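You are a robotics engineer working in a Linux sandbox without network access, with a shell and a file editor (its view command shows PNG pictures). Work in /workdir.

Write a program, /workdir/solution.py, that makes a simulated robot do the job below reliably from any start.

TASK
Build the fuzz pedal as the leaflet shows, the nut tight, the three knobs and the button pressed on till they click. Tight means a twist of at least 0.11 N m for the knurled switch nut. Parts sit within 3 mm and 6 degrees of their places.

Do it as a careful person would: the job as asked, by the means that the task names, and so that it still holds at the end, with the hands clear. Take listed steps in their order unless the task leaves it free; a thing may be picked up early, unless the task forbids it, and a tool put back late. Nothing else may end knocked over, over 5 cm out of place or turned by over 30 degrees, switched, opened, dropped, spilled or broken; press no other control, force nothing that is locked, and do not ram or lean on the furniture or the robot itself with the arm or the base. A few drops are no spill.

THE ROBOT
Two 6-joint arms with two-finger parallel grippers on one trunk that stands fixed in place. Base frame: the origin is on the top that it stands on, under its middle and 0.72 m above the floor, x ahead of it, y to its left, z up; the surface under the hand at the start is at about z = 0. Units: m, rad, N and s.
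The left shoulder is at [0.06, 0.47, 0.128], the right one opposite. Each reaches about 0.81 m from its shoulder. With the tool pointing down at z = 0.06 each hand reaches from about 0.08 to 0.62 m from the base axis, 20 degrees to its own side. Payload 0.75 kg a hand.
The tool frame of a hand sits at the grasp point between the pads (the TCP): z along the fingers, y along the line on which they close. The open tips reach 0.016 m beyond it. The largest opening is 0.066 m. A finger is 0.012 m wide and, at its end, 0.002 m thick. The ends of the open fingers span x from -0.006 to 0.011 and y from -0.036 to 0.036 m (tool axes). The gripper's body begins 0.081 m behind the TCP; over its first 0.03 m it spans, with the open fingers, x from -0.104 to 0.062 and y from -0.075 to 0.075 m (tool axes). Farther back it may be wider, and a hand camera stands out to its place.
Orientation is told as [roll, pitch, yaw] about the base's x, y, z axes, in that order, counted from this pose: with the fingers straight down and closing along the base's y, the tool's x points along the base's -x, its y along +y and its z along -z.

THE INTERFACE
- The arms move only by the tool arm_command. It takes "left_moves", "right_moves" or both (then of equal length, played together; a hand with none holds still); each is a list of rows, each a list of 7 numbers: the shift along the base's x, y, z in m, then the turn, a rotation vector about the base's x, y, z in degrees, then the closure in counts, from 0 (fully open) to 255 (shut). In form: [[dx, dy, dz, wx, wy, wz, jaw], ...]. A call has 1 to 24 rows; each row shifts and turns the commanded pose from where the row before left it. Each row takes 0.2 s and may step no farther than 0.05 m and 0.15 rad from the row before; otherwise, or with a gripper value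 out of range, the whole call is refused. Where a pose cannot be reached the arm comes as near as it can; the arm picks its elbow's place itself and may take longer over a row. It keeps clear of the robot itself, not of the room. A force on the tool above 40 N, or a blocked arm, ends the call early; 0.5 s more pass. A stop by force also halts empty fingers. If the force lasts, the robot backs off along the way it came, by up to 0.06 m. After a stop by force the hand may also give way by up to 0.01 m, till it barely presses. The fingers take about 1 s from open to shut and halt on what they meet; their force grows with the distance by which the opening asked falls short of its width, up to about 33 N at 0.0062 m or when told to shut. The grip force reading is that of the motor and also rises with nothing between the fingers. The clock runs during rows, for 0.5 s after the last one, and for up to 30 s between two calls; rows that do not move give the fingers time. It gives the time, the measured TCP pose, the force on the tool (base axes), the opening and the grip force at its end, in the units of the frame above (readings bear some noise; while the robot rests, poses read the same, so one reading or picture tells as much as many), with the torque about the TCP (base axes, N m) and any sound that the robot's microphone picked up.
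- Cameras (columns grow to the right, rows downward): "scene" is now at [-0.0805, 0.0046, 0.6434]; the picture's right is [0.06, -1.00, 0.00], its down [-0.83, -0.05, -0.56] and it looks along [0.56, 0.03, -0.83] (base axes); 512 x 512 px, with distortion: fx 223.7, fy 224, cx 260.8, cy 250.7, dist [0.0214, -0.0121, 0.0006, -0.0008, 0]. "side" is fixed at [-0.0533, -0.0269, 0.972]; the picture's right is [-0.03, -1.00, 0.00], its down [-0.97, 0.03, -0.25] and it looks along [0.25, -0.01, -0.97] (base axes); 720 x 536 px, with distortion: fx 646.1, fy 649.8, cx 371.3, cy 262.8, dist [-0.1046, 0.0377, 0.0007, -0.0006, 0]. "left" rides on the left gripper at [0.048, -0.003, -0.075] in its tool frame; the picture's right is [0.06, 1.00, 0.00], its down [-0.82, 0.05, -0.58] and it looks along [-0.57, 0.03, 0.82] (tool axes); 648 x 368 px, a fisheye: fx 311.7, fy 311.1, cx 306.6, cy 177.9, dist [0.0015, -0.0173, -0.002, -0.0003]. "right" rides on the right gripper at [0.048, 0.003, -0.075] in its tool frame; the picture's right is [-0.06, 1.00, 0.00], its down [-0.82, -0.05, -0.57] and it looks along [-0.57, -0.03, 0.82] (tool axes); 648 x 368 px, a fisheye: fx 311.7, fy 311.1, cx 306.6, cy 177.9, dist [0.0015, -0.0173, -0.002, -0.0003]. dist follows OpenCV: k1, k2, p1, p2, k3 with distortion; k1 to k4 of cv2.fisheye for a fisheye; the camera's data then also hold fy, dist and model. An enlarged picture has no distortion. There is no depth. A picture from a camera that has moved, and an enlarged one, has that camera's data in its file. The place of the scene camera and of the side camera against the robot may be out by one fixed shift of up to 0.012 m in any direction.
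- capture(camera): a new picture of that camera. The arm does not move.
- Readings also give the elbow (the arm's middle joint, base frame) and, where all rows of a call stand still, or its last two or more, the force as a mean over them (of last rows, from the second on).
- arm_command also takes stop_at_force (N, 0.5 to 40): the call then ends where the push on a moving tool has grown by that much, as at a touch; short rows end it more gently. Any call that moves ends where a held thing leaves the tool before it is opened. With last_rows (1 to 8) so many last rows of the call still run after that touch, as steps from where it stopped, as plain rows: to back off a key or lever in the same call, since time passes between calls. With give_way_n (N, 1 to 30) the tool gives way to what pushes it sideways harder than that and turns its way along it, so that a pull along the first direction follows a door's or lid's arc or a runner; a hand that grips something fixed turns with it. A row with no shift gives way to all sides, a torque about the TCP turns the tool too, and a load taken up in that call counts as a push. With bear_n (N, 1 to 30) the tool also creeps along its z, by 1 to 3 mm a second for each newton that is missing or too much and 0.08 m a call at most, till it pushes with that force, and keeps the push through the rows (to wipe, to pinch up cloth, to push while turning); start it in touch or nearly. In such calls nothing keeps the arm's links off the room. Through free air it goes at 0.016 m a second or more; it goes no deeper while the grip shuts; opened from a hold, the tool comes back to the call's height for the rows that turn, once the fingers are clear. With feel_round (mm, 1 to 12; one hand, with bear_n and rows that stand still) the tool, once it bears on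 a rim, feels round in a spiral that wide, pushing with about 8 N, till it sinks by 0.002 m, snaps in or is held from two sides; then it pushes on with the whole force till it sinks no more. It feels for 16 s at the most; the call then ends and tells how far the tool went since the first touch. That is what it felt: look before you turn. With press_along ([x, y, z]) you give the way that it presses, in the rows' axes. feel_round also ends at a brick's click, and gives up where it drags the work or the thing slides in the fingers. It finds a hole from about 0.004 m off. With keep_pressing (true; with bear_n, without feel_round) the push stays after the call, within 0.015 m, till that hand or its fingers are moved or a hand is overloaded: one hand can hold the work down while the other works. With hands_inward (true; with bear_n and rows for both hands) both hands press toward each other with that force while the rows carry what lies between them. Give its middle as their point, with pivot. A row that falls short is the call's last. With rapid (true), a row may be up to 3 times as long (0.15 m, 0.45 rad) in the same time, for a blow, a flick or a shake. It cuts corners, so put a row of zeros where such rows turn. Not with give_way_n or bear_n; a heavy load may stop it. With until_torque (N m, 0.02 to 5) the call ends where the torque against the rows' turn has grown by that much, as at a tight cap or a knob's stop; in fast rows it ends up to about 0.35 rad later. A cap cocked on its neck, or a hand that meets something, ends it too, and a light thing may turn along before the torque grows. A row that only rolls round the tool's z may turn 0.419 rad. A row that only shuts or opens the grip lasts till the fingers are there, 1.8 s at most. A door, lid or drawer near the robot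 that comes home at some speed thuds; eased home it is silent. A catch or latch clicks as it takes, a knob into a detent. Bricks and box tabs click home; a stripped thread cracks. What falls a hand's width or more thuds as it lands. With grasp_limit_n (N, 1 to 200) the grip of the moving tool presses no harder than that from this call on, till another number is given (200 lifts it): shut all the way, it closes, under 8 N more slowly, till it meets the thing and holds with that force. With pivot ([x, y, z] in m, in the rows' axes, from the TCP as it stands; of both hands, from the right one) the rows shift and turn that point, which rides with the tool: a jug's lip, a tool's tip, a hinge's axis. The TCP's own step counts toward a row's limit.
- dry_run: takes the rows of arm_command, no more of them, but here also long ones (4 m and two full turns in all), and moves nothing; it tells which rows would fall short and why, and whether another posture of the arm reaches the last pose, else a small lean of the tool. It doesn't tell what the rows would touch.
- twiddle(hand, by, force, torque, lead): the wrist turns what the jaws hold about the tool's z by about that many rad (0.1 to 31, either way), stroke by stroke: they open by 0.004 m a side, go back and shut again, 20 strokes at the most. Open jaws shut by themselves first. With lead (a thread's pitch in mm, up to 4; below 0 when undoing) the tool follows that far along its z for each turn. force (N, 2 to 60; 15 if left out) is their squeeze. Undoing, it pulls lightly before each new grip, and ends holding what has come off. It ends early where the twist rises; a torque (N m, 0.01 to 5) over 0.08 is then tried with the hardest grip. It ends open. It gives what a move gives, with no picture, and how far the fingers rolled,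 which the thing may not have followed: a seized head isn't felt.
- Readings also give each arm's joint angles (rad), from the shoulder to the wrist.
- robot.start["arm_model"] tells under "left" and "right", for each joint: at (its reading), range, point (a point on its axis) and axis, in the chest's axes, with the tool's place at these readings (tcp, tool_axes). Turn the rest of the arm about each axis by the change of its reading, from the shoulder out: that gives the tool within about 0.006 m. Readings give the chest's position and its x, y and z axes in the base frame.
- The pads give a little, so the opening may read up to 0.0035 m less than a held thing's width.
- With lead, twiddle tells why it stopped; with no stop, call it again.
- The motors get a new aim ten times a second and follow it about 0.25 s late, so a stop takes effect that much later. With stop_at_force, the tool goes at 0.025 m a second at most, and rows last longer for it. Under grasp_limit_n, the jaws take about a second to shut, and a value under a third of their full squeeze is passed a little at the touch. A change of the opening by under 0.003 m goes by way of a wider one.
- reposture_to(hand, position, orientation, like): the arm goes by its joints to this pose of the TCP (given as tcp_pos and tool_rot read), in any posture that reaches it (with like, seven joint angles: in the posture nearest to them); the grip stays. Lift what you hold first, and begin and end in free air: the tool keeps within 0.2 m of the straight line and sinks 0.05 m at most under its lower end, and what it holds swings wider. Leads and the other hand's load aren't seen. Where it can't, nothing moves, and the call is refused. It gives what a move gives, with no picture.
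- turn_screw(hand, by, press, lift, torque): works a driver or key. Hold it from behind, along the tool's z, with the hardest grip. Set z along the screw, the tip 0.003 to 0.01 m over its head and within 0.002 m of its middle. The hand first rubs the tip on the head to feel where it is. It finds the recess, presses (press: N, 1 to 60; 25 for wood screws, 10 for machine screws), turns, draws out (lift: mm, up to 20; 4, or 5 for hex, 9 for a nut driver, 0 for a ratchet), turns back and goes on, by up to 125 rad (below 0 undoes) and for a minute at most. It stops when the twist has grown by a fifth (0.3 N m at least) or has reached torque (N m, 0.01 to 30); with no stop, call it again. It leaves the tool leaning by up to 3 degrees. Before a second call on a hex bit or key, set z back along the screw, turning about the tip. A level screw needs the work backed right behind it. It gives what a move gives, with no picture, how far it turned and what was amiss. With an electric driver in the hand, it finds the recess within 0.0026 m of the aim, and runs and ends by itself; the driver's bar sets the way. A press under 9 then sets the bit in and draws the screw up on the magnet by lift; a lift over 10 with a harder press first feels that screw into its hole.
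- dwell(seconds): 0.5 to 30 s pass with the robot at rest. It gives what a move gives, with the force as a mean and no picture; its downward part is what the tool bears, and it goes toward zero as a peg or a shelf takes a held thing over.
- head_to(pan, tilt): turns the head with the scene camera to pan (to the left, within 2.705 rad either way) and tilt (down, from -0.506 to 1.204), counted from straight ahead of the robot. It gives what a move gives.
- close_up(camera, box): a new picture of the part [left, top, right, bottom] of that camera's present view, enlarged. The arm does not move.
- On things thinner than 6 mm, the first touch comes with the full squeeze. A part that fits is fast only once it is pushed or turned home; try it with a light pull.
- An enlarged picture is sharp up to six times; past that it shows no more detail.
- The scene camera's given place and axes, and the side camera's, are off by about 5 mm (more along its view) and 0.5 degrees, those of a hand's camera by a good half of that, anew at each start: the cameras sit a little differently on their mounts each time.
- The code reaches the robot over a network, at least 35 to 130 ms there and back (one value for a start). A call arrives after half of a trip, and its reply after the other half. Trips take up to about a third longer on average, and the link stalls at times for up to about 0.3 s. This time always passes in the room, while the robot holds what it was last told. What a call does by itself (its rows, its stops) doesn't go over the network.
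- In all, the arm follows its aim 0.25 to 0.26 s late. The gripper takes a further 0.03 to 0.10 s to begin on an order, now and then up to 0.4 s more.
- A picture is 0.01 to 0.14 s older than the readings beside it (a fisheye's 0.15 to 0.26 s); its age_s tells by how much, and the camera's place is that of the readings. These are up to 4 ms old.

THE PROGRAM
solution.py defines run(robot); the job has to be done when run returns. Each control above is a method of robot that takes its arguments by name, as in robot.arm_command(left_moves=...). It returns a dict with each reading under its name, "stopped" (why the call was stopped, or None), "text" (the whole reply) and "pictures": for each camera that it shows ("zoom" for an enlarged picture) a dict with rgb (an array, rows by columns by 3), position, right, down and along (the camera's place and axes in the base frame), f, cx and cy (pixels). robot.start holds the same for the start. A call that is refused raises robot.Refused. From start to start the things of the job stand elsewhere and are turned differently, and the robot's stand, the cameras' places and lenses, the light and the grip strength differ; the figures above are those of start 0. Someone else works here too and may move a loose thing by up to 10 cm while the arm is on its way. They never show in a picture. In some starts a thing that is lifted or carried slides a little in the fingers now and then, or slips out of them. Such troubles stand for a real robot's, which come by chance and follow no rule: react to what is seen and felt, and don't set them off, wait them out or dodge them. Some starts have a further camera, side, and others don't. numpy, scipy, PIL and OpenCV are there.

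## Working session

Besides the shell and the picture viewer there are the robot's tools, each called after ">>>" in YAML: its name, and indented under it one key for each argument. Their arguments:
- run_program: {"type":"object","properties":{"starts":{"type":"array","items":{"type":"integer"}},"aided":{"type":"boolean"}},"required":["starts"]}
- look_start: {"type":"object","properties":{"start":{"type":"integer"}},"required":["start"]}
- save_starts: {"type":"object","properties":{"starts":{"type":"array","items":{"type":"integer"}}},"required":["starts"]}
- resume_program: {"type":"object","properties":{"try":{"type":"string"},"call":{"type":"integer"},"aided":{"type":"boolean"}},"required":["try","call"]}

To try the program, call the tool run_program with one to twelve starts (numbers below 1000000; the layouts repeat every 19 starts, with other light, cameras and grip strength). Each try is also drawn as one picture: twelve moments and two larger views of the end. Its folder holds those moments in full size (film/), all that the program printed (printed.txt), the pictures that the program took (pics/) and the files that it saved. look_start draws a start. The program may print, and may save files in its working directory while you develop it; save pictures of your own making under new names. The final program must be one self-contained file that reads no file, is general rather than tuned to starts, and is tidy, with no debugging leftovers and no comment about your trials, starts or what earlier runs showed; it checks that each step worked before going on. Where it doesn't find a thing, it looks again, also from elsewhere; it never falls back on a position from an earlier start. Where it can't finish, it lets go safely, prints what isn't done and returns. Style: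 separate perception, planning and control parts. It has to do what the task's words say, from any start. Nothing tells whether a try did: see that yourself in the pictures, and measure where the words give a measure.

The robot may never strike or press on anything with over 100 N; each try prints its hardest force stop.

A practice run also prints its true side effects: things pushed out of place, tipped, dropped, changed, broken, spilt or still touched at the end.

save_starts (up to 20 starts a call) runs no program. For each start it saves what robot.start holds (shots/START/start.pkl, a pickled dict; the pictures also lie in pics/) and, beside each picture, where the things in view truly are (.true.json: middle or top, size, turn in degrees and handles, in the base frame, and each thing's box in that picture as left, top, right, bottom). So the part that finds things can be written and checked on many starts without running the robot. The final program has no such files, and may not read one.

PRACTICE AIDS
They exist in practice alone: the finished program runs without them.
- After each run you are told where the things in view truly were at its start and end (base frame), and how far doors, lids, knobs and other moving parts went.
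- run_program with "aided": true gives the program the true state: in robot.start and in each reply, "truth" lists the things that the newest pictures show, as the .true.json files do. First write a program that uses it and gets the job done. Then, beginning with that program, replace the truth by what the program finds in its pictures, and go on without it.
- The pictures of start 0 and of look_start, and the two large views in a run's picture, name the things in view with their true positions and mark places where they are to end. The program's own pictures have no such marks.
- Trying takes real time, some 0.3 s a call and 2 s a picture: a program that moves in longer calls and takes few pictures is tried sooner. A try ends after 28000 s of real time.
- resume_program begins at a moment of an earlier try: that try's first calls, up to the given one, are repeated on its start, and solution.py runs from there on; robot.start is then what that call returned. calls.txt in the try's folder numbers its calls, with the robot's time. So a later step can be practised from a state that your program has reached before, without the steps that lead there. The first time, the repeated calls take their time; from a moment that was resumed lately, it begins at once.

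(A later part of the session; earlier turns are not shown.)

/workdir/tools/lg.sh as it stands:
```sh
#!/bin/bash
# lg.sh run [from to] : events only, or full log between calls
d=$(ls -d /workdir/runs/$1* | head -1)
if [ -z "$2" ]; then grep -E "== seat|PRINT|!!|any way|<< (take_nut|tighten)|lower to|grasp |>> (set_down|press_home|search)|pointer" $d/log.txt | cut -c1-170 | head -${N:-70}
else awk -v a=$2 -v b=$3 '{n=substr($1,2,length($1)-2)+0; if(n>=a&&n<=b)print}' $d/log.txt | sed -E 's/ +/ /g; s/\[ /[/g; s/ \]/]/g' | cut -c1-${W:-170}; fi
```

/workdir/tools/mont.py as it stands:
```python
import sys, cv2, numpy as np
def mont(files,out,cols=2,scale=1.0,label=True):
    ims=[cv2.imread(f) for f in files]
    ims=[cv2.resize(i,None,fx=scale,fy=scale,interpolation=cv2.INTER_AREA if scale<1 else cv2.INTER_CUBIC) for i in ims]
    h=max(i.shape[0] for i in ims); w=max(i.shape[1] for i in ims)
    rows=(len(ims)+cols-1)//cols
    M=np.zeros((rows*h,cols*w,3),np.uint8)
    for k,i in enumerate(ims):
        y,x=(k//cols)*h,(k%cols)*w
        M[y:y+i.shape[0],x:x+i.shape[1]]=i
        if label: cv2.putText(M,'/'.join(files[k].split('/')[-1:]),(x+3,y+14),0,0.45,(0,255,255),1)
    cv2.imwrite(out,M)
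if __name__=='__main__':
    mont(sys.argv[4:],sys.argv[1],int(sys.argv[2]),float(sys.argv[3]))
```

>>> run_program:
  starts: [0,1,2,3,4,5,8,9]
  aided: true

```text
start 0: the program ran to its end; ended at 738 s after 556 calls; force stops 0; side effects: none; picture: runs/031_start0/film.png
truly, at the start (base frame, m): pedal base middle [0.178, -0.026, 0.029], turned 69.0 degrees; block battery middle [0.26, 0.122, 0.014], turned -4.0 degrees; circuit board middle [0.121, 0.114, 0.022], turned 174.0 degrees; pedal shell middle [0.087, 0.259, 0.02], turned -113.0 degrees; nylon washer middle [0.16, -0.12, 0.017], turned -90.0 degrees; knurled switch nut middle [0.361, -0.065, 0.004], turned 97.0 degrees; footswitch button middle [0.076, 0.042, 0.006], turned 155.0 degrees; blue pedal knob middle [0.132, -0.16, 0.016], turned 103.0 degrees; red pedal knob middle [0.101, -0.262, 0.008], turned -121.0 degrees; cream pedal knob middle [0.358, 0.025, 0.008], turned -82.0 degrees; boom microphone middle [0.38, -0.17, 0.287], turned 90.0 degrees; pedal leaflet middle [0.504, -0.02, 0.133], turned -90.0 degrees; knob board middle [0.19, -0.175, 0.008], turned -90.0 degrees; case board middle [0.205, 0.23, 0.008], turned -90.0 degrees
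truly, at the end (base frame, m): pedal base middle [0.179, -0.009, 0.029], turned 63.0 degrees; block battery middle [0.188, -0.014, 0.014], turned 63.0 degrees; circuit board middle [0.152, 0.004, 0.028], turned 64.0 degrees; pedal shell middle [0.179, -0.009, 0.019], turned 65.0 degrees; nylon washer middle [0.214, -0.025, 0.035], turned 113.0 degrees; knurled switch nut middle [0.214, -0.026, 0.04], turned 20.0 degrees; footswitch button middle [0.214, -0.026, 0.056], turned -34.0 degrees; blue pedal knob middle [0.165, -0.002, 0.043], turned 65.0 degrees; red pedal knob middle [0.136, -0.006, 0.043], turned 64.0 degrees; cream pedal knob middle [0.15, 0.023, 0.043], turned 63.0 degrees; pickup leaflet middle [0.504, 0.405, 0.133], turned -90.0 degrees; case board middle [0.205, 0.23, 0.008], turned -90.0 degrees; boom microphone middle [0.38, -0.17, 0.287], turned 90.0 degrees; knob board middle [0.19, -0.175, 0.008], turned -90.0 degrees
[347] the pedal is not where it was seen
[556] the pedal is built
calls 556 t 738 real 1135

start 1: the program ran to its end; ended at 833 s after 611 calls; force stops 0; side effects: none; picture: runs/031_start1/film.png
truly, at the start (base frame, m): pedal base middle [0.199, 0.118, 0.029], turned 95.0 degrees; block battery middle [0.315, 0.347, 0.017], turned 115.0 degrees; circuit board middle [0.316, 0.164, 0.023], turned 64.0 degrees; pedal shell middle [0.42, 0.205, 0.018], turned 162.0 degrees; nylon washer middle [0.26, -0.07, 0.017], turned -90.0 degrees; knurled switch nut middle [0.256, -0.178, 0.012], turned -106.0 degrees; footswitch button middle [0.161, 0.029, 0.006], turned -105.0 degrees; blue pedal knob middle [0.301, -0.133, 0.016], turned 93.0 degrees; red pedal knob middle [0.42, 0.026, 0.008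], turned -52.0 degrees; cream pedal knob middle [0.366, -0.217, 0.008], turned -128.0 degrees; boom microphone middle [0.48, -0.12, 0.287], turned 90.0 degrees; knob board middle [0.29, -0.125, 0.008], turned -90.0 degrees; pedal leaflet middle [0.604, 0.03, 0.133], turned -90.0 degrees; case board middle [0.302, 0.277, 0.008], turned -96.0 degrees; pickup leaflet middle [0.604, 0.455, 0.133], turned -90.0 degrees
truly, at the end (base frame, m): pedal base middle [0.275, 0.014, 0.029], turned 82.0 degrees; block battery middle [0.284, 0.012, 0.014], turned 82.0 degrees; circuit board middle [0.245, 0.018, 0.028], turned 82.0 degrees; pedal shell middle [0.276, 0.014, 0.019], turned 82.0 degrees; nylon washer middle [0.314, 0.007, 0.035], turned -119.0 degrees; knurled switch nut middle [0.314, 0.008, 0.04], turned -89.0 degrees; footswitch button middle [0.314, 0.008, 0.056], turned -98.0 degrees; blue pedal knob middle [0.259, 0.016, 0.043], turned 83.0 degrees; red pedal knob middle [0.233, 0.003, 0.043], turned 82.0 degrees; cream pedal knob middle [0.238, 0.035, 0.043], turned 83.0 degrees; case board middle [0.302, 0.277, 0.008], turned -96.0 degrees; pickup leaflet middle [0.604, 0.455, 0.133], turned -90.0 degrees; knob board middle [0.29, -0.125, 0.008], turned -90.0 degrees; boom microphone middle [0.48, -0.12, 0.287], turned 90.0 degrees
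[226] the nut cannot be taken as it seems to lie
[611] the pedal is built
calls 611 t 833 real 1196

start 2: the program ran to its end; ended at 645 s after 470 calls; force stops 0; side effects: none; picture: runs/031_start2/film.png
truly, at the start (base frame, m): pedal base middle [0.136, -0.02, 0.029], turned -127.0 degrees; block battery middle [0.248, 0.39, 0.009], turned -175.0 degrees; circuit board middle [0.315, 0.193, 0.021], turned 90.0 degrees; pedal shell middle [0.178, 0.084, 0.014], turned 86.0 degrees; nylon washer middle [0.16, -0.12, 0.017], turned -90.0 degrees; knurled switch nut middle [0.322, 0.084, 0.004], turned -161.0 degrees; footswitch button middle [0.264, -0.07, 0.006], turned -157.0 degrees; blue pedal knob middle [0.253, -0.235, 0.016], turned 148.0 degrees; red pedal knob middle [0.233, 0.012, 0.008], turned 76.0 degrees; cream pedal knob middle [0.145, -0.29, 0.008], turned 95.0 degrees; boom microphone middle [0.38, -0.17, 0.287], turned 90.0 degrees; knob board middle [0.19, -0.175, 0.008], turned -90.0 degrees; case board middle [0.205, 0.23, 0.008], turned -90.0 degrees; pickup leaflet middle [0.504, 0.405, 0.133], turned -90.0 degrees; pedal leaflet middle [0.504, -0.02, 0.133], turned -90.0 degrees
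truly, at the end (base frame, m): pedal base middle [0.131, -0.059, 0.029], turned 16.0 degrees; block battery middle [0.134, -0.069, 0.014], turned 16.0 degrees; circuit board middle [0.122, -0.03, 0.028], turned 16.0 degrees; pedal shell middle [0.13, -0.058, 0.019], turned 16.0 degrees; nylon washer middle [0.141, -0.096, 0.035], turned 154.0 degrees; knurled switch nut middle [0.142, -0.096, 0.04], turned 58.0 degrees; footswitch button middle [0.264, -0.07, 0.006], turned -157.0 degrees; blue pedal knob middle [0.262, -0.25, 0.016], turned 160.0 degrees; red pedal knob middle [0.233, 0.012, 0.008], turned 76.0 degrees; cream pedal knob middle [0.15, -0.309, 0.008], turned 84.0 degrees; pickup leaflet middle [0.504, 0.405, 0.133], turned -90.0 degrees; case board middle [0.205, 0.23, 0.008], turned -90.0 degrees; boom microphone middle [0.38, -0.17, 0.287], turned 90.0 degrees; knob board middle [0.188, -0.205, 0.008], turned -78.0 degrees
[60] the battery is not where it was seen
[153] the pedal is not where it was seen
[417] the pedal is not where it was seen
[441] the pedal is not where it was seen
[465] the pedal is not where it was seen
dev abort
calls 470 t 645 real 926

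start 3: the program ran to its end; ended at 772 s after 594 calls; force stops 0; side effects: none; picture: runs/031_start3/film.png
truly, at the start (base frame, m): pedal base middle [0.137, -0.039, 0.029], turned -35.0 degrees; block battery middle [0.3, 0.326, 0.009], turned -52.0 degrees; circuit board middle [0.226, 0.093, 0.025], turned -131.0 degrees; pedal shell middle [0.38, 0.187, 0.022], turned 92.0 degrees; nylon washer middle [0.26, -0.17, 0.017], turned -90.0 degrees; knurled switch nut middle [0.302, 0.014, 0.004], turned 112.0 degrees; footswitch button middle [0.279, -0.1, 0.006], turned -159.0 degrees; blue pedal knob middle [0.358, -0.13, 0.008], turned 150.0 degrees; red pedal knob middle [0.441, -0.08, 0.008], turned 166.0 degrees; cream pedal knob middle [0.396, -0.102, 0.008], turned -12.0 degrees; boom microphone middle [0.48, -0.22, 0.287], turned 90.0 degrees; knob board middle [0.29, -0.225, 0.008], turned -90.0 degrees; case board middle [0.305, 0.18, 0.008], turned -90.0 degrees; pedal leaflet middle [0.604, -0.07, 0.133], turned -90.0 degrees; pickup leaflet middle [0.604, 0.355, 0.133], turned -90.0 degrees
truly, at the end (base frame, m): pedal base middle [0.201, 0.003, 0.029], turned 29.0 degrees; block battery middle [0.207, -0.004, 0.014], turned 29.0 degrees; circuit board middle [0.187, 0.03, 0.028], turned 28.0 degrees; pedal shell middle [0.201, 0.003, 0.019], turned 29.0 degrees; nylon washer middle [0.22, -0.03, 0.035], turned -120.0 degrees; knurled switch nut middle [0.219, -0.031, 0.04], turned -21.0 degrees; footswitch button middle [0.219, -0.031, 0.056], turned -115.0 degrees; blue pedal knob middle [0.194, 0.017, 0.043], turned 30.0 degrees; red pedal knob middle [0.168, 0.031, 0.043], turned 28.0 degrees; cream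 pedal knob middle [0.197, 0.046, 0.043], turned 28.0 degrees; knob board middle [0.289, -0.226, 0.008], turned -90.0 degrees; boom microphone middle [0.48, -0.22, 0.287], turned 90.0 degrees; case board middle [0.305, 0.18, 0.008], turned -90.0 degrees; pickup leaflet middle [0.604, 0.355, 0.133], turned -90.0 degrees
[80] the battery does not sit right; taking it up again
[594] the pedal is built
calls 594 t 772 real 1102

start 4: the program ran to its end; ended at 944 s after 717 calls; force stops 0; side effects: none; picture: runs/031_start4/film.png
truly, at the start (base frame, m): pedal base middle [0.218, 0.029, 0.029], turned -70.0 degrees; block battery middle [0.22, 0.138, 0.014], turned 16.0 degrees; circuit board middle [0.379, 0.333, 0.025], turned -140.0 degrees; pedal shell middle [0.422, 0.018, 0.014], turned -148.0 degrees; nylon washer middle [0.26, -0.12, 0.017], turned -90.0 degrees; knurled switch nut middle [0.229, -0.182, 0.012], turned 142.0 degrees; footswitch button middle [0.232, -0.308, 0.006], turned -144.0 degrees; blue pedal knob middle [0.207, -0.058, 0.008], turned -53.0 degrees; red pedal knob middle [0.48, -0.282, 0.008], turned -13.0 degrees; cream pedal knob middle [0.418, -0.236, 0.008], turned 72.0 degrees; boom microphone middle [0.48, -0.17, 0.287], turned 90.0 degrees; knob board middle [0.29, -0.175, 0.008], turned -90.0 degrees; case board middle [0.323, 0.234, 0.008], turned -92.0 degrees; pedal leaflet middle [0.604, -0.02, 0.133], turned -90.0 degrees; pickup leaflet middle [0.604, 0.405, 0.133], turned -90.0 degrees
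truly, at the end (base frame, m): pedal base middle [0.261, -0.043, 0.029], turned -138.0 degrees; block battery middle [0.254, -0.036, 0.014], turned -138.0 degrees; circuit board middle [0.281, -0.065, 0.028], turned -138.0 degrees; pedal shell middle [0.261, -0.043, 0.019], turned -138.0 degrees; nylon washer middle [0.235, -0.014, 0.035], turned 124.0 degrees; knurled switch nut middle [0.235, -0.014, 0.04], turned 133.0 degrees; footswitch button middle [0.236, -0.014, 0.056], turned -177.0 degrees; blue pedal knob middle [0.272, -0.055, 0.043], turned -137.0 degrees; red pedal knob middle [0.3, -0.062, 0.043], turned -138.0 degrees; cream pedal knob middle [0.276, -0.083, 0.043], turned -137.0 degrees; case board middle [0.323, 0.234, 0.008], turned -92.0 degrees; knob board middle [0.296, -0.19, 0.008], turned -93.0 degrees; pickup leaflet middle [0.604, 0.405, 0.133], turned -90.0 degrees; boom microphone middle [0.48, -0.17, 0.287], turned 90.0 degrees
[115] the shell is not where it was seen
[383] the pedal is not where it was seen
[493] the right hand has no free way
[551] the right hand has no free way
[644] the button has shifted in the fingers
[717] the pedal is built
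calls 717 t 944 real 1399

start 5: the program ran to its end; ended at 1284 s after 988 calls; force stops 0; side effects: none; picture: runs/031_start5/film.png
truly, at the start (base frame, m): pedal base middle [0.158, 0.067, 0.029], turned 103.0 degrees; block battery middle [0.158, 0.26, 0.015], turned -31.0 degrees; circuit board middle [0.306, 0.436, 0.017], turned 84.0 degrees; pedal shell middle [0.355, 0.174, 0.014], turned -51.0 degrees; nylon washer middle [0.21, -0.07, 0.017], turned -90.0 degrees; knurled switch nut middle [0.237, -0.308, 0.004], turned 110.0 degrees; footswitch button middle [0.38, -0.112, 0.006], turned 159.0 degrees; blue pedal knob middle [0.281, -0.253, 0.008], turned 70.0 degrees; red pedal knob middle [0.154, -0.118, 0.008], turned 124.0 degrees; cream pedal knob middle [0.249, -0.045, 0.016], turned -81.0 degrees; boom microphone middle [0.43, -0.12, 0.287], turned 90.0 degrees; knob board middle [0.24, -0.125, 0.008], turned -90.0 degrees; case board middle [0.252, 0.302, 0.008], turned -85.0 degrees; pedal leaflet middle [0.554, 0.03, 0.133], turned -90.0 degrees; pickup leaflet middle [0.554, 0.455, 0.133], turned -90.0 degrees
truly, at the end (base frame, m): pedal base middle [0.135, 0.076, 0.029], turned 116.0 degrees; block battery middle [0.144, 0.081, 0.014], turned 116.0 degrees; circuit board middle [0.108, 0.064, 0.028], turned 115.0 degrees; pedal shell middle [0.134, 0.076, 0.019], turned 115.0 degrees; nylon washer middle [0.171, 0.094, 0.035], turned -106.0 degrees; knurled switch nut middle [0.17, 0.094, 0.04], turned 4.0 degrees; footswitch button middle [0.17, 0.094, 0.056], turned -87.0 degrees; blue pedal knob middle [0.121, 0.07, 0.043], turned 117.0 degrees; red pedal knob middle [0.106, 0.045, 0.043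], turned 115.0 degrees; cream pedal knob middle [0.092, 0.074, 0.043], turned 115.0 degrees; case board middle [0.252, 0.302, 0.008], turned -85.0 degrees; pickup leaflet middle [0.554, 0.455, 0.133], turned -90.0 degrees; boom microphone middle [0.43, -0.12, 0.287], turned 90.0 degrees; knob board middle [0.24, -0.125, 0.008], turned -90.0 degrees
[526] the nut does not run down
[791] the pedal is not where it was seen
[988] the pedal is built
calls 988 t 1284 real 1786

start 8: the program ran to its end; ended at 841 s after 682 calls; force stops 0; side effects: none; picture: runs/031_start8/film.png
truly, at the start (base frame, m): pedal base middle [0.314, 0.055, 0.029], turned -152.0 degrees; block battery middle [0.104, 0.095, 0.009], turned -155.0 degrees; circuit board middle [0.192, 0.108, 0.017], turned 180.0 degrees; pedal shell middle [0.273, 0.261, 0.022], turned 115.0 degrees; nylon washer middle [0.26, -0.07, 0.017], turned -90.0 degrees; knurled switch nut middle [0.228, 0.017, 0.004], turned 165.0 degrees; footswitch button middle [0.213, -0.254, 0.006], turned -122.0 degrees; blue pedal knob middle [0.327, -0.137, 0.016], turned 60.0 degrees; red pedal knob middle [0.457, -0.082, 0.008], turned -104.0 degrees; cream pedal knob middle [0.403, 0.027, 0.008], turned -77.0 degrees; boom microphone middle [0.48, -0.12, 0.287], turned 90.0 degrees; knob board middle [0.29, -0.125, 0.008], turned -90.0 degrees; case board middle [0.358, 0.251, 0.008], turned -103.0 degrees; pedal leaflet middle [0.604, 0.03, 0.133], turned -90.0 degrees; pickup leaflet middle [0.604, 0.455, 0.133], turned -90.0 degrees
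truly, at the end (base frame, m): pedal base middle [0.18, -0.022, 0.029], turned 169.0 degrees; block battery middle [0.182, -0.013, 0.014], turned 169.0 degrees; circuit board middle [0.175, -0.051, 0.028], turned 169.0 degrees; pedal shell middle [0.18, -0.022, 0.019], turned 169.0 degrees; nylon washer middle [0.187, 0.015, 0.035], turned -58.0 degrees; knurled switch nut middle [0.187, 0.016, 0.04], turned -40.0 degrees; footswitch button middle [0.187, 0.016, 0.056], turned -12.0 degrees; blue pedal knob middle [0.177, -0.037, 0.043], turned 170.0 degrees; red pedal knob middle [0.188, -0.064, 0.043], turned 167.0 degrees; cream pedal knob middle [0.157, -0.058, 0.043], turned 169.0 degrees; case board middle [0.358, 0.251, 0.008], turned -103.0 degrees; pickup leaflet middle [0.604, 0.455, 0.133], turned -90.0 degrees; knob board middle [0.29, -0.125, 0.008], turned -90.0 degrees; boom microphone middle [0.48, -0.12, 0.287], turned 90.0 degrees
[216] the shell does not go on
[682] the pedal is built
calls 682 t 841 real 1295

start 9: the program ran to its end; ended at 708 s after 505 calls; force stops 0; side effects: none; picture: runs/031_start9/film.png
truly, at the start (base frame, m): pedal base middle [0.268, 0.052, 0.029], turned -17.0 degrees; block battery middle [0.299, 0.275, 0.017], turned 43.0 degrees; circuit board middle [0.427, 0.071, 0.017], turned -94.0 degrees; pedal shell middle [0.429, 0.225, 0.019], turned -34.0 degrees; nylon washer middle [0.26, -0.07, 0.017], turned -90.0 degrees; knurled switch nut middle [0.42, -0.097, 0.004], turned -111.0 degrees; footswitch button middle [0.406, -0.011, 0.006], turned 7.0 degrees; blue pedal knob middle [0.361, -0.257, 0.008], turned 50.0 degrees; red pedal knob middle [0.207, -0.053, 0.008],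 turned -19.0 degrees; cream pedal knob middle [0.231, -0.275, 0.008], turned -159.0 degrees; boom microphone middle [0.48, -0.12, 0.287], turned 90.0 degrees; knob board middle [0.29, -0.125, 0.008], turned -90.0 degrees; case board middle [0.325, 0.276, 0.008], turned -124.0 degrees; pedal leaflet middle [0.604, 0.03, 0.133], turned -90.0 degrees
truly, at the end (base frame, m): pedal base middle [0.22, -0.023, 0.029], turned 124.0 degrees; block battery middle [0.228, -0.016, 0.014], turned 124.0 degrees; circuit board middle [0.196, -0.04, 0.028], turned 125.0 degrees; pedal shell middle [0.221, -0.022, 0.019], turned 123.0 degrees; nylon washer middle [0.252, -0.002, 0.035], turned -175.0 degrees; knurled switch nut middle [0.252, -0.001, 0.04], turned -157.0 degrees; footswitch button middle [0.406, -0.011, 0.006], turned 7.0 degrees; blue pedal knob middle [0.361, -0.257, 0.008], turned 50.0 degrees; red pedal knob middle [0.221, -0.068, 0.008], turned -28.0 degrees; cream pedal knob middle [0.231, -0.275, 0.008], turned -159.0 degrees; case board middle [0.325, 0.276, 0.008], turned -124.0 degrees; pickup leaflet middle [0.604, 0.455, 0.133], turned -90.0 degrees; knob board middle [0.297, -0.135, 0.008], turned -90.0 degrees; boom microphone middle [0.48, -0.12, 0.287], turned 90.0 degrees
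[290] the pedal is not where it was seen
[455] the red knob is not where it was seen
[469] the red knob is not where it was seen
[485] the red knob is not where it was seen
[501] the red knob is not where it was seen
dev abort
calls 505 t 708 real 1049
```

```bash
cd /workdir; for s in 2 9; do echo "--- $s"; grep -E "== seat|PRINT|any way|HELD|find_among|<< (take_nut|tighten)|>> (set_down|press_home|search)" runs/031_start$s/log.txt | sed -E 's/ +/ /g; s/\[ /[/g' | cut -c1-130; done
```

```text
--- 2
[32] >> set_down base
[39] lower to HELD -15.0 [-0.3 0.7 2.1 0.4 0.1 0. ]
[60] any way battery 0.05 tilt 86 0.7s
[60] PRINT the battery is not where it was seen
[98] lower to HELD -8.0 [0.1 -1.2 -1.2 -0.4 -0. -0. ]
[104] == seat battery clicked False [0. -1.2 -1.5 0.4 0. -0. ] true [0.2 -1. 1.5 0. 0. 0. ] tilt 0 True
[132] lower to HELD -8.0 [0. -0.2 0.2 -0.2 0.1 0.1]
[138] == seat board clicked False [0.4 -0.3 0.1 -0.1 0.3 -0.1] true [-0.5 -0. 1. 0. 0. 0. ] tilt 0 True
[153] PRINT the pedal is not where it was seen
[189] lower to HELD -8.0 [-0.1 -0.3 -4.8 -0.3 0. 0.1]
[196] == seat shell clicked False [0.3 -2. -2.6 -1.5 -0.3 -0.3] true [0. 0. 0.5 0. 0. 0. ] tilt 0 True
[252] == seat washer clicked False [0.1 -0.7 0.3 4.3 -5.4 -15. ] true [0.6 0.1 1. 0. 0. -100. ] tilt 0 True
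[256] any way nut 0.71 tilt 1 1.1s
[290] == seat nut clicked False [-0.3 -0.6 5.5 -1. -1.2 -75. ] true [-0.3 0.5 6.5 0. 0. 111. ] tilt 0 False
[303] << take_nut 5.86
[313] << take_nut 5.06
[325] << take_nut 4.2
[334] << take_nut 3.43
[344] << take_nut 2.54
[355] << take_nut 1.64
[366] << take_nut 0.82
[384] << tighten False
[384] == seat idle 0.09 bear 16 true [0.4 0.5 1.5 0. 0. -157. ] tilt 0
[391] << take_nut 0.22
[411] << tighten False
[411] == seat idle 0.08 bear 16 true [0.7 0.1 0.5 0. 0. 42. ] tilt 0
[414] >> find_among shell base
[416] << find_among False
[417] PRINT the pedal is not where it was seen
[438] >> find_among shell base
[440] << find_among False
[441] PRINT the pedal is not where it was seen
[462] >> find_among shell base
[464] << find_among False
[465] PRINT the pedal is not where it was seen
--- 9
[32] >> set_down base
[40] lower to HELD -15.0 [-0.8 0.2 -0.1 -0.1 0.2 0.1]
[78] lower to HELD -8.0 [-0.6 -0.4 -0.7 -0. 0.3 -0.1]
[84] == seat battery clicked False [-0.4 -0.7 -1.2 0.4 0.2 -0. ] true [-0.6 -1. 1.5 0. 0. -1. ] tilt 0 True
[111] lower to HELD -8.0 [-0.2 0.2 0.3 0.1 0.2 0.2]
[117] == seat board clicked False [0.3 -0. 0.2 -0.1 -0.1 -0.1] true [0.6 0. 1. 0. 0. 0. ] tilt 0 True
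[155] lower to HELD -8.0 [-0.6 -0.7 -0.6 -0.2 0.3 0.1]
[162] == seat shell clicked False [-0.1 -1.3 -1.1 -0.3 -0. 0.1] true [0. 0. 0.5 0. 0. 0. ] tilt 0 True
[213] == seat washer clicked False [0.5 0.4 0.3 0. -0.2 -105.1] true [1. 0.9 1. 0. 0. 164. ] tilt 0 True
[216] any way nut 0.70 tilt 177 0.9s
[266] == seat nut clicked False [0.7 -0.5 4.4 -1.6 -4.8 -89.9] true [0. 0.9 6.5 0. 0. 158. ] tilt 0 False
[282] << take_nut 5.33
[288] >> find_among shell base
[289] << find_among False
[290] PRINT the pedal is not where it was seen
[313] << take_nut 4.64
[325] << take_nut 4.09
[337] << take_nut 3.17
[348] << take_nut 2.36
[359] << take_nut 1.63
[370] << take_nut 0.81
[392] << tighten False
[392] == seat idle 0.06 bear 16 true [-0.2 0.6 1.5 0. 0. 26. ] tilt 0
[402] << take_nut 0.16
[425] << tighten False
[425] == seat idle 0.06 bear 16 true [-0.3 0.2 0.5 0. 0. 175. ] tilt 0
[432] << take_nut -0.42
[448] << tighten True
[448] == seat idle 0.06 bear 16 true [0.3 0.2 0.5 0. 0. 79. ] tilt 0
[455] any way red 0.00 tilt 0 0.1s
[455] PRINT the red knob is not where it was seen
[469] PRINT the red knob is not where it was seen
[485] any way red 0.44 tilt 93 1.5s
[485] PRINT the red knob is not where it was seen
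[501] any way red 0.38 tilt 75 3.4s
[501] PRINT the red knob is not where it was seen
```

View /workdir/runs/031_start2/film.png

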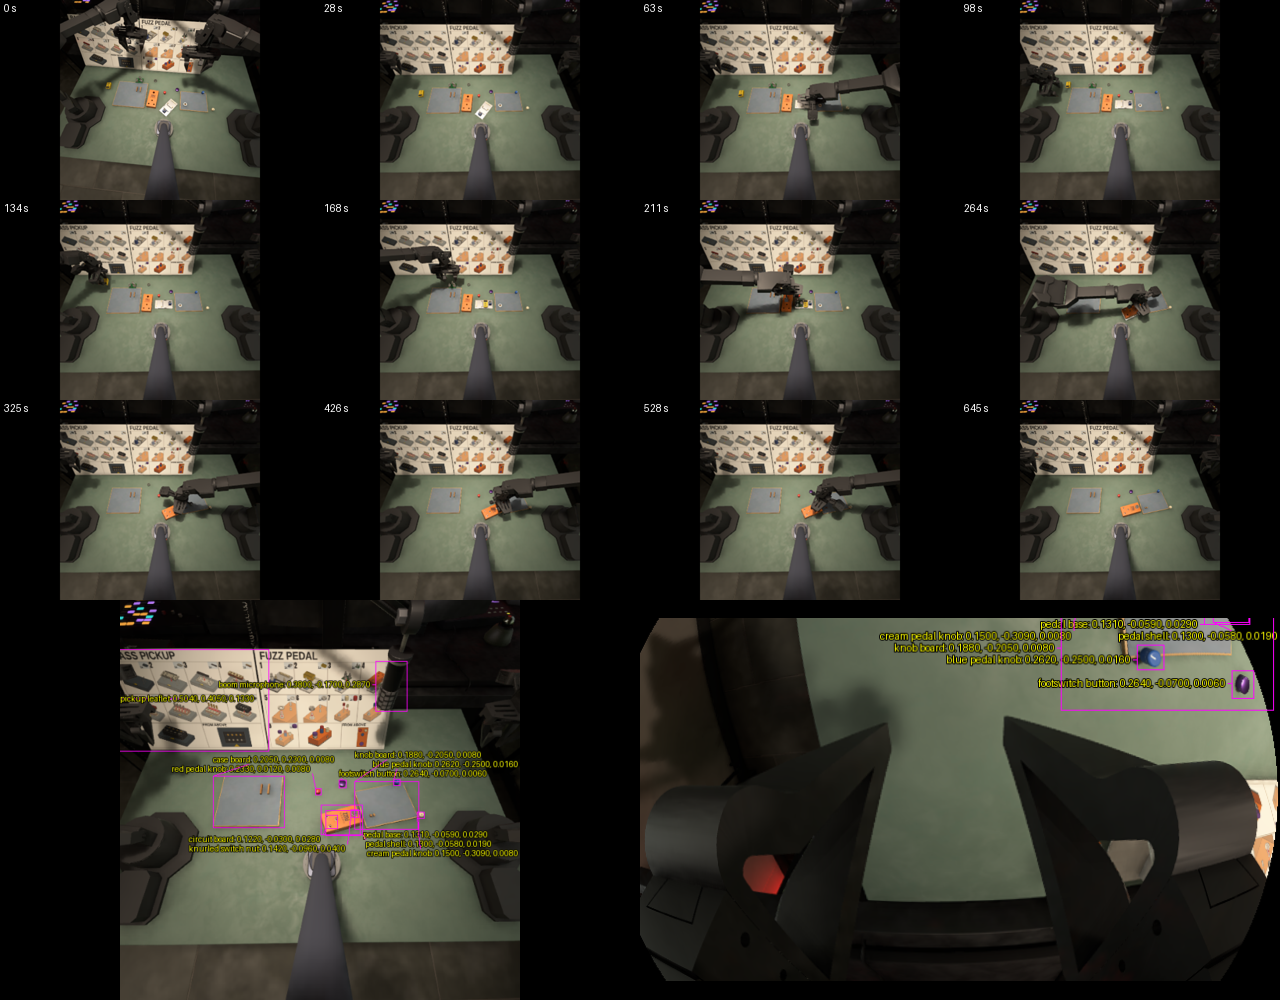

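```bash
cd /workdir && W=135 tools/lg.sh 031_start2 296 336 | grep -v push; W=135 tools/lg.sh 031_start2 366 417 | grep -v push | sed "s/{'bear_n': 16, 'keep_pressing': True}/B/"
```

```text
[296] t=400 r 6 [0.4 -6.2 -27.5] p [130.6 -99.7 65.2] F [-0.6, 2.7, 4.7] Tz 0.05 w 29.9 0.1 
[297] t=401 r 3 [2. 4.1 7.2] p [132.2 -98. 68.] F [-1.5, -9.5, -2.9] Tz 0.08 w 29.9 0.0 
[298] t=402 r 3 [-0.2 -2.8 1.9] p [132.4 -98.7 66.] F [1.8, 11.5, -2.0] Tz 0.09 w 29.9 0.1 
[299] t=404 r 5 [0.1 -1.6 -15.4] p [133.4 -99.1 59.4] F [-0.3, 2.5, 5.1] Tz 0.02 w 29.9 0.1 
[299] >> take_nut
[300] fit shell 0.83 154 chi 0 f475 innov [0.6 -0.2 0.4 0. -0.1 -0.3] sd [1.6 1.8 0.9 0.3 0.3 1.1] 0.1s
[301] fit switch 0.85 19 chi 1 f1754 innov [-0. -0.6 -0.5 -0.3 -0.1 0.2] sd [2.6 0.5 0.5 0.3 0.2 3.7] 0.0s
[302] fit nut 0.79 119 chi 0 f1729 innov [-0.1 0.2 0.5 -0.3 -0.2 0.] sd [0.7 0.7 1.3 1.5 1.5 11.] 0.1s
[303] t=406 r 3 [-0.4 -0.4 -1.8] p [133.3 -99.5 57.8] F [-0.2, 2.1, 6.0] Tz 0.01 w 29.9 0.0 
[303] << take_nut 5.86
[304] t=407 r 1 [0. 0. 0.] {'grasp_limit_n': 15} p [132.7 -99.3 57.2] F [-0.5, 1.9, 6.1] Tz 0.01 w 19.9 12.4 
[305] t=411 r 14 [0.1 -0. 0.] {'bear_n': 3} p [133.8 -99.8 54.3] F [-0.8, -7.4, 1.1] Tz 0.09 w 19.6 15.6 
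[306] t=412 r 1 [0. 0. 0.] {'grasp_limit_n': 200} p [133.3 -101.1 52.2] F [-1.0, -6.3, 1.0] Tz 0.04 w 30.5 0.1 
[306] >> take_nut
[307] t=415 r 14 [-0.1 0. -0.] p [133.2 -101.9 52.] F [-1.6, -6.2, 2.2] Tz -0.1 w 30.5 0.0 
[308] fit shell 0.86 141 chi 0 f473 innov [0.1 -0.1 0.1 0.2 0.2 0.1] sd [1.5 1.6 0.8 0.3 0.2 1.1] 0.2s
[309] fit switch 0.80 18 chi 1 f1762 innov [-0.1 -0.6 -0.5 -0.4 -0. 0.1] sd [2.5 0.5 0.4 0.3 0.2 3.7] 0.1s
[310] fit nut 0.76 113 chi 1 f1720 innov [0.3 0. -0.9 0.1 0. 0.] sd [0.6 0.6 1.2 1.5 1.5 11.1] 0.1s
[311] t=417 r 3 [0.3 0.6 -0.7] p [131.9 -101.8 51.1] F [-1.9, -10.2, -1.3] Tz 0.07 w 30.5 0.1 
[312] t=418 r 3 [2.5 1.9 10.3] p [133.8 -101.1 52.7] F [0.5, 6.1, -4.9] Tz -0.07 w 30.5 0.1 
[313] t=420 r 3 [-0.6 0.5 -0.8] p [134. -100. 55.1] F [-0.1, -5.2, -3.9] Tz 0.12 w 30.5 0.1 
[313] << take_nut 5.06
[314] t=421 r 1 [0. 0. 0.] {'grasp_limit_n': 15} p [133.4 -100.2 55.8] F [0.6, 0.3, -0.4] Tz -0.04 w 20.3 12.3 
[315] t=425 r 14 [0.1 -0. 0.] {'bear_n': 3} p [136.2 -98.7 53.8] F [0.0, 0.0, 8.2] Tz 0.07 w 20.3 12.3 
[316] t=426 r 1 [0. 0. 0.] {'grasp_limit_n': 200} p [136.2 -97.7 52.7] F [-0.4, -6.4, 2.5] Tz 0.03 w 30.1 0.0 
[316] >> take_nut
[317] t=429 r 14 [-0.1 0. -0.] p [136.2 -97.4 49.] F [0.6, 2.2, -0.9] Tz 0.07 w 30.1 0.1 
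[318] fit shell 0.86 133 chi 3 f469 innov [2. 1.5 0.3 0.1 0. 0.6] sd [1.6 1.7 0.9 0.3 0.3 1.1] 0.1s
[319] fit switch 0.85 21 chi 2 f1775 innov [0. -0.9 -0.3 -0.5 -0.1 0.4] sd [2.5 0.5 0.4 0.3 0.2 3.7] 0.1s
[320] fit nut 0.82 120 chi 1 f1727 innov [0.3 0. -0.9 -0.3 -0.3 0.] sd [0.6 0.6 1.2 1.5 1.5 11.2] 0.1s
[321] t=432 r 5 [-0.8 -2. 6.] p [133.9 -98.7 52.1] F [1.5, 11.2, -4.9] Tz 0.09 w 30.1 0.1 
[322] t=433 r 3 [1.8 0.6 1.6] p [134.5 -98.5 53.] F [2.6, 13.0, -2.4] Tz -0.07 w 30.1 0.1 
[323] t=434 r 3 [0.7 1.6 -0.6] p [136.3 -99.7 55.] F [-1.6, -4.9, -1.6] Tz 0.05 w 30.1 0.0 
[324] t=436 r 3 [-1.8 0. -2.6] p [136.2 -98. 55.] F [0.3, 2.4, 2.1] Tz 0.06 w 30.1 0.0 
[325] t=437 r 3 [-0.2 -1.5 -0.] p [135.8 -98.5 54.9] F [-0.6, -1.8, -0.6] Tz 0.07 w 30.1 0.1 
[325] << take_nut 4.2
[326] t=438 r 1 [0. 0. 0.] {'grasp_limit_n': 15} p [134.4 -98.8 55.1] F [0.7, 2.3, 2.3] Tz -0.07 w 19.6 12.6 
[327] t=442 r 14 [0.1 -0. 0.] {'bear_n': 3} p [137.1 -100.1 51.3] F [1.2, 1.6, 6.4] Tz 0.0 w 19.6 12.6 
[328] t=443 r 1 [0. 0. 0.] {'grasp_limit_n': 200} p [136.4 -98.3 50.5] F [2.2, 5.9, 1.8] Tz -0.08 w 29.8 0.0 
[328] >> take_nut
[329] t=446 r 14 [-0.1 0. -0.] p [136.3 -99.7 46.2] F [1.9, 13.0, -1.9] Tz 0.08 w 29.8 0.0 
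[330] fit shell 0.85 129 chi 1 f470 innov [0.7 -0.3 0.3 0.2 -0. -0.5] sd [1.6 1.7 0.9 0.3 0.3 1.1] 0.1s
[331] fit switch 0.85 22 chi 3 f1775 innov [-0. -1. -0.3 -0.5 -0.1 0.1] sd [2.5 0.5 0.4 0.2 0.2 3.7] 0.1s
[332] fit nut 0.78 114 chi 1 f1692 innov [0.2 0.1 -0.8 0.2 0. 0.] sd [0.6 0.6 1.2 1.5 1.5 11.3] 0.2s
[333] t=449 r 5 [-0.2 -0.2 8.3] p [134.9 -99. 54.] F [1.5, 12.8, -2.5] Tz 0.01 w 29.8 0.1 
[334] t=450 r 3 [1.4 0.7 -1.2] p [135.6 -100.1 54.3] F [-1.8, -2.9, -5.2] Tz -0.03 w 29.8 0.1 
[334] << take_nut 3.43
[335] t=452 r 1 [0. 0. 0.] {'grasp_limit_n': 15} p [135.3 -100.4 54.5] F [-0.2, 2.0, 0.8] Tz -0.06 w 20.1 15.7 
[336] t=455 r 14 [0.1 -0. 0.] {'bear_n': 3} p [137.9 -100.1 50.1] F [0.5, 5.5, 6.6] Tz 0.01 w 20.2 16.2 
[366] t=496 r 3 [0.3 -1.6 -0.] p [140.4 -96.7 50.8] F [0.9, 7.0, 0.0] Tz 0.08 w 30.2 0.2 
[366] << take_nut 0.82
[366] >> tighten
[367] t=498 r 1 [0. 0. 0.] p [139.1 -97.1 50.9] F [-0.5, 0.6, 0.1] Tz 0.06 w 19.2 33.1 
[368] t=500 r 8 [0. 0. 0.] B p [139.6 -96.4 49.1] F [-3.0, -6.6, 17.9] Tz -0.07 w 19.1 33.1 
[369] t=501 r 5 [-0. 0. -0.] B p [139.4 -95.9 48.6] F [-1.0, -3.5, 20.9] Tz -0.02 w 19.1 33.1 
[370] t=503 r 5 [-0. 0. 0.] B p [139.5 -95.5 48.3] F [-2.0, -5.9, 18.6] Tz -0.09 w 19.1 32.9 
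[371] t=505 r 5 [0. 0. 0.] B p [139.5 -95. 48.1] F [-2.0, -8.5, 16.9] Tz -0.09 w 19.1 33.2 
[372] t=507 r 5 [0. 0. 0.] B p [139.5 -94.5 47.8] F [-2.6, -4.0, 22.1] Tz -0.07 w 19.1 32.8 
[373] t=508 r 5 [0. 0. 0.] B p [139.8 -94.1 47.7] F [-1.7, -3.1, 21.5] Tz -0.1 w 19.1 32.8 
[374] t=510 r 5 [0. 0. 0.] B p [140.3 -93.8 47.5] F [-0.9, -3.6, 22.3] Tz -0.1 w 19.1 33.1 
[375] t=512 r 5 [0. 0. 0.] B p [140.6 -93.4 47.4] F [-1.1, 1.1, 19.6] Tz 0.13 w 19.1 33.0 
[376] t=513 r 5 [0. -0. 0.] B p [141.1 -93.2 47.7] F [-1.7, -6.5, 15.8] Tz 0.1 w 19.1 33.4 
[377] t=515 r 5 [0. -0. 0.] B p [141.6 -93. 47.7] F [-0.4, -1.8, 16.8] Tz 0.08 w 19.2 33.3 
[378] t=516 r 5 [0. -0. -0.] B p [141.9 -93.1 47.7] F [1.5, 2.4, 18.3] Tz 0.1 w 19.2 33.1 
[379] t=518 r 5 [0. -0. -0.] B p [142.7 -93.3 47.7] F [1.1, 4.5, 17.3] Tz 0.11 w 19.2 32.3 
[380] t=520 r 5 [0. -0. -0.] B p [143.1 -93.6 47.7] F [1.7, 3.7, 17.6] Tz 0.09 w 19.2 33.1 
[381] t=522 r 5 [-0. -0. -0.] B p [143.2 -93.8 47.8] F [-0.2, -1.2, 17.4] Tz 0.21 w 19.2 32.5 
[382] t=523 r 3 [0. 0. 0.] {'bear_n': 2} p [143.2 -94.2 47.9] F [2.4, 5.2, 0.6] Tz 0.06 w 19.2 32.7 
[383] t=524 r 1 [0. 0. 0.] p [142. -97.1 47.6] F [-0.4, -0.4, 2.8] Tz 0.08 w 30.3 0.1 
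[384] t=525 r 3 [-0.7 -1.1 7.] p [141.1 -100.3 47.7] F [-0.1, 1.4, -5.4] Tz 0.07 w 30.8 0.9 
[384] << tighten False
[384] == seat idle 0.09 bear 16 true [0.4 0.5 1.5 0. 0. -157.] tilt 0
[384] >> take_nut
[385] t=528 r 10 [-0.2 -0. -0.] p [141.2 -100.4 47.1] F [1.2, 6.4, -4.8] Tz 0.11 w 30.4 0.0 
[386] fit shell 0.75 119 chi 7 f479 innov [1. -1.1 0.1 0. -0. -2.9] sd [1.6 1.7 0.9 0.3 0.3 1.1] 0.2s
[387] fit switch 0.83 24 chi 7 f1667 innov [-0.2 -0.9 -0.8 -0.8 0. 0.7] sd [2.4 0.5 0.4 0.2 0.2 3.6] 0.1s
[388] fit nut 0.78 106 chi 0 f1735 innov [-0.1 0.3 -0.5 0. 0.1 0.] sd [0.6 0.6 1.2 1.5 1.5 11.7] 0.2s
[389] t=530 r 5 [-1.3 2.5 3.2] p [139.2 -100.7 47.7] F [1.7, 3.1, -6.0] Tz -0.07 w 30.4 0.1 
[390] t=532 r 3 [0.1 1.4 1.2] p [139.3 -99.9 48.3] F [0.2, 0.9, -9.3] Tz -0.02 w 30.4 0.0 
[391] t=533 r 3 [0.1 1.5 4.3] p [139.4 -98.3 51.8] F [0.8, 0.9, -8.0] Tz -0.08 w 30.4 0.0 
[391] << take_nut 0.22
[391] >> tighten
[392] t=534 r 1 [0. 0. 0.] p [138.8 -97.7 53.6] F [0.9, 4.3, 0.4] Tz -0.03 w 19.5 32.9 
[393] t=536 r 8 [0. 0. 0.] B p [140.5 -94.5 51.9] F [-1.3, -6.9, 19.6] Tz -0.06 w 19.2 32.9 
[394] t=538 r 5 [-0. 0. 0.] B p [140.4 -94. 51.7] F [-1.9, -8.8, 21.1] Tz -0.09 w 19.2 33.1 
[395] t=540 r 5 [-0. 0. 0.] B p [140.3 -93.4 51.5] F [-1.2, -4.5, 21.4] Tz -0.05 w 19.2 32.7 
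[396] t=541 r 5 [0. 0. 0.] B p [140.5 -92.9 51.1] F [-2.0, -5.3, 21.0] Tz -0.13 w 18.9 33.0 
[397] t=543 r 5 [0. 0. 0.] B p [140.7 -92.8 50.7] F [-0.9, -1.6, 19.9] Tz -0.09 w 18.9 33.5 
[398] t=544 r 5 [0. 0. 0.] B p [140.8 -92.5 50.6] F [-1.2, -8.9, 17.6] Tz -0.07 w 18.9 32.5 
[399] t=546 r 5 [0. 0. 0.] B p [140.9 -92.3 50.4] F [-2.1, -10.0, 19.6] Tz -0.1 w 18.9 33.1 
[400] t=548 r 5 [0. 0. 0.] B p [141.2 -92. 50.] F [-2.5, -5.6, 21.6] Tz 0.09 w 18.9 33.1 
[401] t=549 r 5 [0. -0. 0.] B p [141.3 -91.9 49.8] F [-1.5, -5.1, 21.9] Tz 0.17 w 18.9 33.2 
[402] t=551 r 5 [0. -0. 0.] B p [141.6 -92. 49.3] F [0.0, -6.7, 20.2] Tz 0.27 w 19.2 33.0 
[403] t=553 r 5 [0. -0. 0.] B p [140.9 -92.7 48.3] F [-0.7, -7.8, 14.9] Tz 0.38 w 19.8 33.3 
[404] fit shell 0.84 69 chi 2 f466 innov [3.3 3.2 1.5 -1.1 -1.9 -0.5] sd [4.2 4.3 4.1 2. 2. 8.] 0.3s
[404] turn of shell 0.5
[405] t=555 r 5 [0. -0. -0.] B p [140.5 -92.4 47.6] F [-1.6, -3.0, 18.9] Tz 0.09 w 19.8 32.9 
[406] t=556 r 5 [0. -0. -0.] B p [140.3 -90.8 48.] F [-2.0, -8.1, 18.1] Tz 0.26 w 19.9 33.3 
[407] t=558 r 5 [-0. -0. -0.] B p [140.4 -89.6 47.8] F [-0.2, -1.3, 20.1] Tz 0.33 w 20.2 32.8 
[408] fit shell 0.68 78 chi 8 f432 innov [9.7 5.8 -0.1 0.5 0.8 -5.2] sd [4.2 4.3 4.1 2. 2. 8.] 0.4s
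[408] turn of shell 5.2
[409] t=560 r 3 [0. 0. 0.] {'bear_n': 2} p [140.3 -91. 47.6] F [-0.7, -3.9, 1.4] Tz 0.14 w 20.1 32.6 
[410] t=561 r 1 [0. 0. 0.] p [140. -92.4 46.8] F [0.2, -1.3, 2.8] Tz -0.01 w 29.7 0.0 
[411] t=562 r 3 [0.1 0.4 6.] p [139.5 -95.5 46.6] F [-1.2, -1.8, -4.0] Tz 0.05 w 29.8 0.7 
[411] << tighten False
[411] == seat idle 0.08 bear 16 true [0.7 0.1 0.5 0. 0. 42.] tilt 0
[411] >> take_nut
[412] t=565 r 10 [-0.1 -0. -0.] p [140.6 -94.3 46.9] F [1.2, 9.1, -0.9] Tz -0.05 w 29.7 0.1 
[413] fit shell 0.68 100 chi 80 f462 innov [8.9 3.4 0.5 0.1 -1. -7.7] sd [1.6 1.7 0.9 0.3 0.2 1.1] 0.2s
[414] fit shell 0.65 96 chi 95 f419 innov [5.4 3.5 -2.6 -0.8 3.9 -7.1] sd [6.1 6.2 0.9 0.3 0.3 6.] 0.3s
[414] >> find_among shell base
[416] fit shell 0.80 84 chi 46 f450 innov [-1.6 -0.8 -2.2 -0.6 2.6 0.3] sd [3.3 3.3 0.9 0.3 0.2 3.] 0.3s
[416] << find_among False
[417] fit switch 0.73 29 chi 2 f1380 innov [0.9 0.1 0.2 0. -0.6 0.5] sd [3.6 2.4 0.9 0.3 0.3 4.1] 0.0s
[417] !! trouble Trouble('the pedal is not where it was seen')
[417] PRINT the pedal is not where it was seen
[417] >> recover
```

```bash
cd /workdir && W=140 tools/lg.sh 031_start2 149 172 | grep -v push; python3 tools/mont.py v/a.jpg 2 0.55 runs/031_start2/ov/*map.jpg; ls runs/031_start2/ov/*map.jpg
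```

```text
[149] fit shell 0.83 109 chi 0 f429 innov [0.6 -0.2 0.3 -0.2 -0. 0.4] sd [1.3 1.2 1.2 3.4 3.4 3.4] 0.3s
[149] >> insert shell
[150] t=228 l 17 [-109.3 -131. 22.3] p [96.6 -53.1 98.3] F [-1.3, 16.5, -3.1] Tz -0.03 w 57.2 32.7 
[151] fit board 0.00 0 chi 0 f990 innov [0.1 -0.3 0.1 -0. -0. -0.] sd [2.2 2.1 1.1 0.4 0.3 1.1] 0.1s
[152] fit board 0.00 0 chi 1 f1066 innov [0.2 -4.9 0.1 -0.1 -0. -0.4] sd [7. 6.3 1.1 0.4 0.3 6.] 0.2s
[153] fit switch 0.00 0 chi 0 f1223 innov [0.5 -0.9 0.2 -0.1 -0. 0.1] sd [2.8 2.8 1.1 0.3 0.3 2.] 0.1s
[153] !! trouble Trouble('the pedal is not where it was seen')
[153] PRINT the pedal is not where it was seen
[153] >> recover
[154] t=230 l 1 [0. 0. 0.] {'grasp_limit_n': 200} p [96.6 -53.4 98.5] F [-1.3, 15.2, -3.2] Tz -0.02 w 57.2 32.1 
[155] t=233 l 9 [2.3 1.4 64.3] p [96.8 -53.6 145.7] F [0.8, -2.3, -8.0] Tz 0.01 w 57.2 32.9 
[156] t=237 l 19 [180.6 495.7 41.2] p [274.3 439.4 208.9] F [-6.0, 0.3, -4.8] Tz 0.04 w 57.2 32.9 
[164] survey base [-4 -2 0] battery [-5 -3 -3] board [-4 -2 -1] shell [-5 -1 1] washer [-5 -2 2] nut [-5 0 0] red [-5 -1 0] cream [0 -7 -2] 
[164] == step shell t=237
[164] >> deliver shell
[165] fit shell 0.89 119 chi 32 f458 innov [0.2 -1.5 -2.7 -4.6 -0.4 -0.1] sd [0.5 0.5 0.6 1.5 1.5 1.5] 0.1s
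[165] >> insert shell
[166] t=250 l 19 [-85. -515.5 -111.9] p [193.7 -70.9 92.1] F [-5.9, 21.6, -4.3] Tz 0.02 w 57.2 33.0 
[167] fit board 0.42 29 chi 41 f930 innov [15.3 -1.3 3.9 -5.6 -2.9 1.] sd [5.6 5.1 4.2 1.1 1.1 4.2] 0.3s
[168] fit board 0.32 26 chi 27 f854 innov [2.3 -2. 0.7 -5.8 -0.3 -8.3] sd [8.7 7.8 4.2 1.1 1.1 7.3] 0.4s
[169] fit switch 0.53 20 chi 2 f1176 innov [-0.3 1.5 4.1 -0.2 1.5 0.6] sd [5.5 5.3 4.2 1.1 1.1 4.5] 0.1s
[170] fit shell 0.86 112 chi 1 f504 innov [-0. -0.2 -0.7 -0.2 0.2 -0.1] sd [0.5 0.5 0.6 1.5 1.5 1.5] 0.1s
[171] t=254 l 8 [-66.8 -28.5 12.] p [124.5 -101. 102.5] F [-2.6, 25.0, -5.8] Tz -0.03 w 57.2 33.1 
[172] t=256 l 7 [4.4 1.3 -33.] p [129.2 -101.6 74.5] F [0.7, -3.4, 5.1] Tz 0.0 w 57.2 32.5 
[172] lower from [1.7 -1.8 34.2 -0.2 -0.3 -0.]
runs/031_start2/ov/017map.jpg
runs/031_start2/ov/072map.jpg
runs/031_start2/ov/164map.jpg
runs/031_start2/ov/430map.jpg
runs/031_start2/ov/454map.jpg
```

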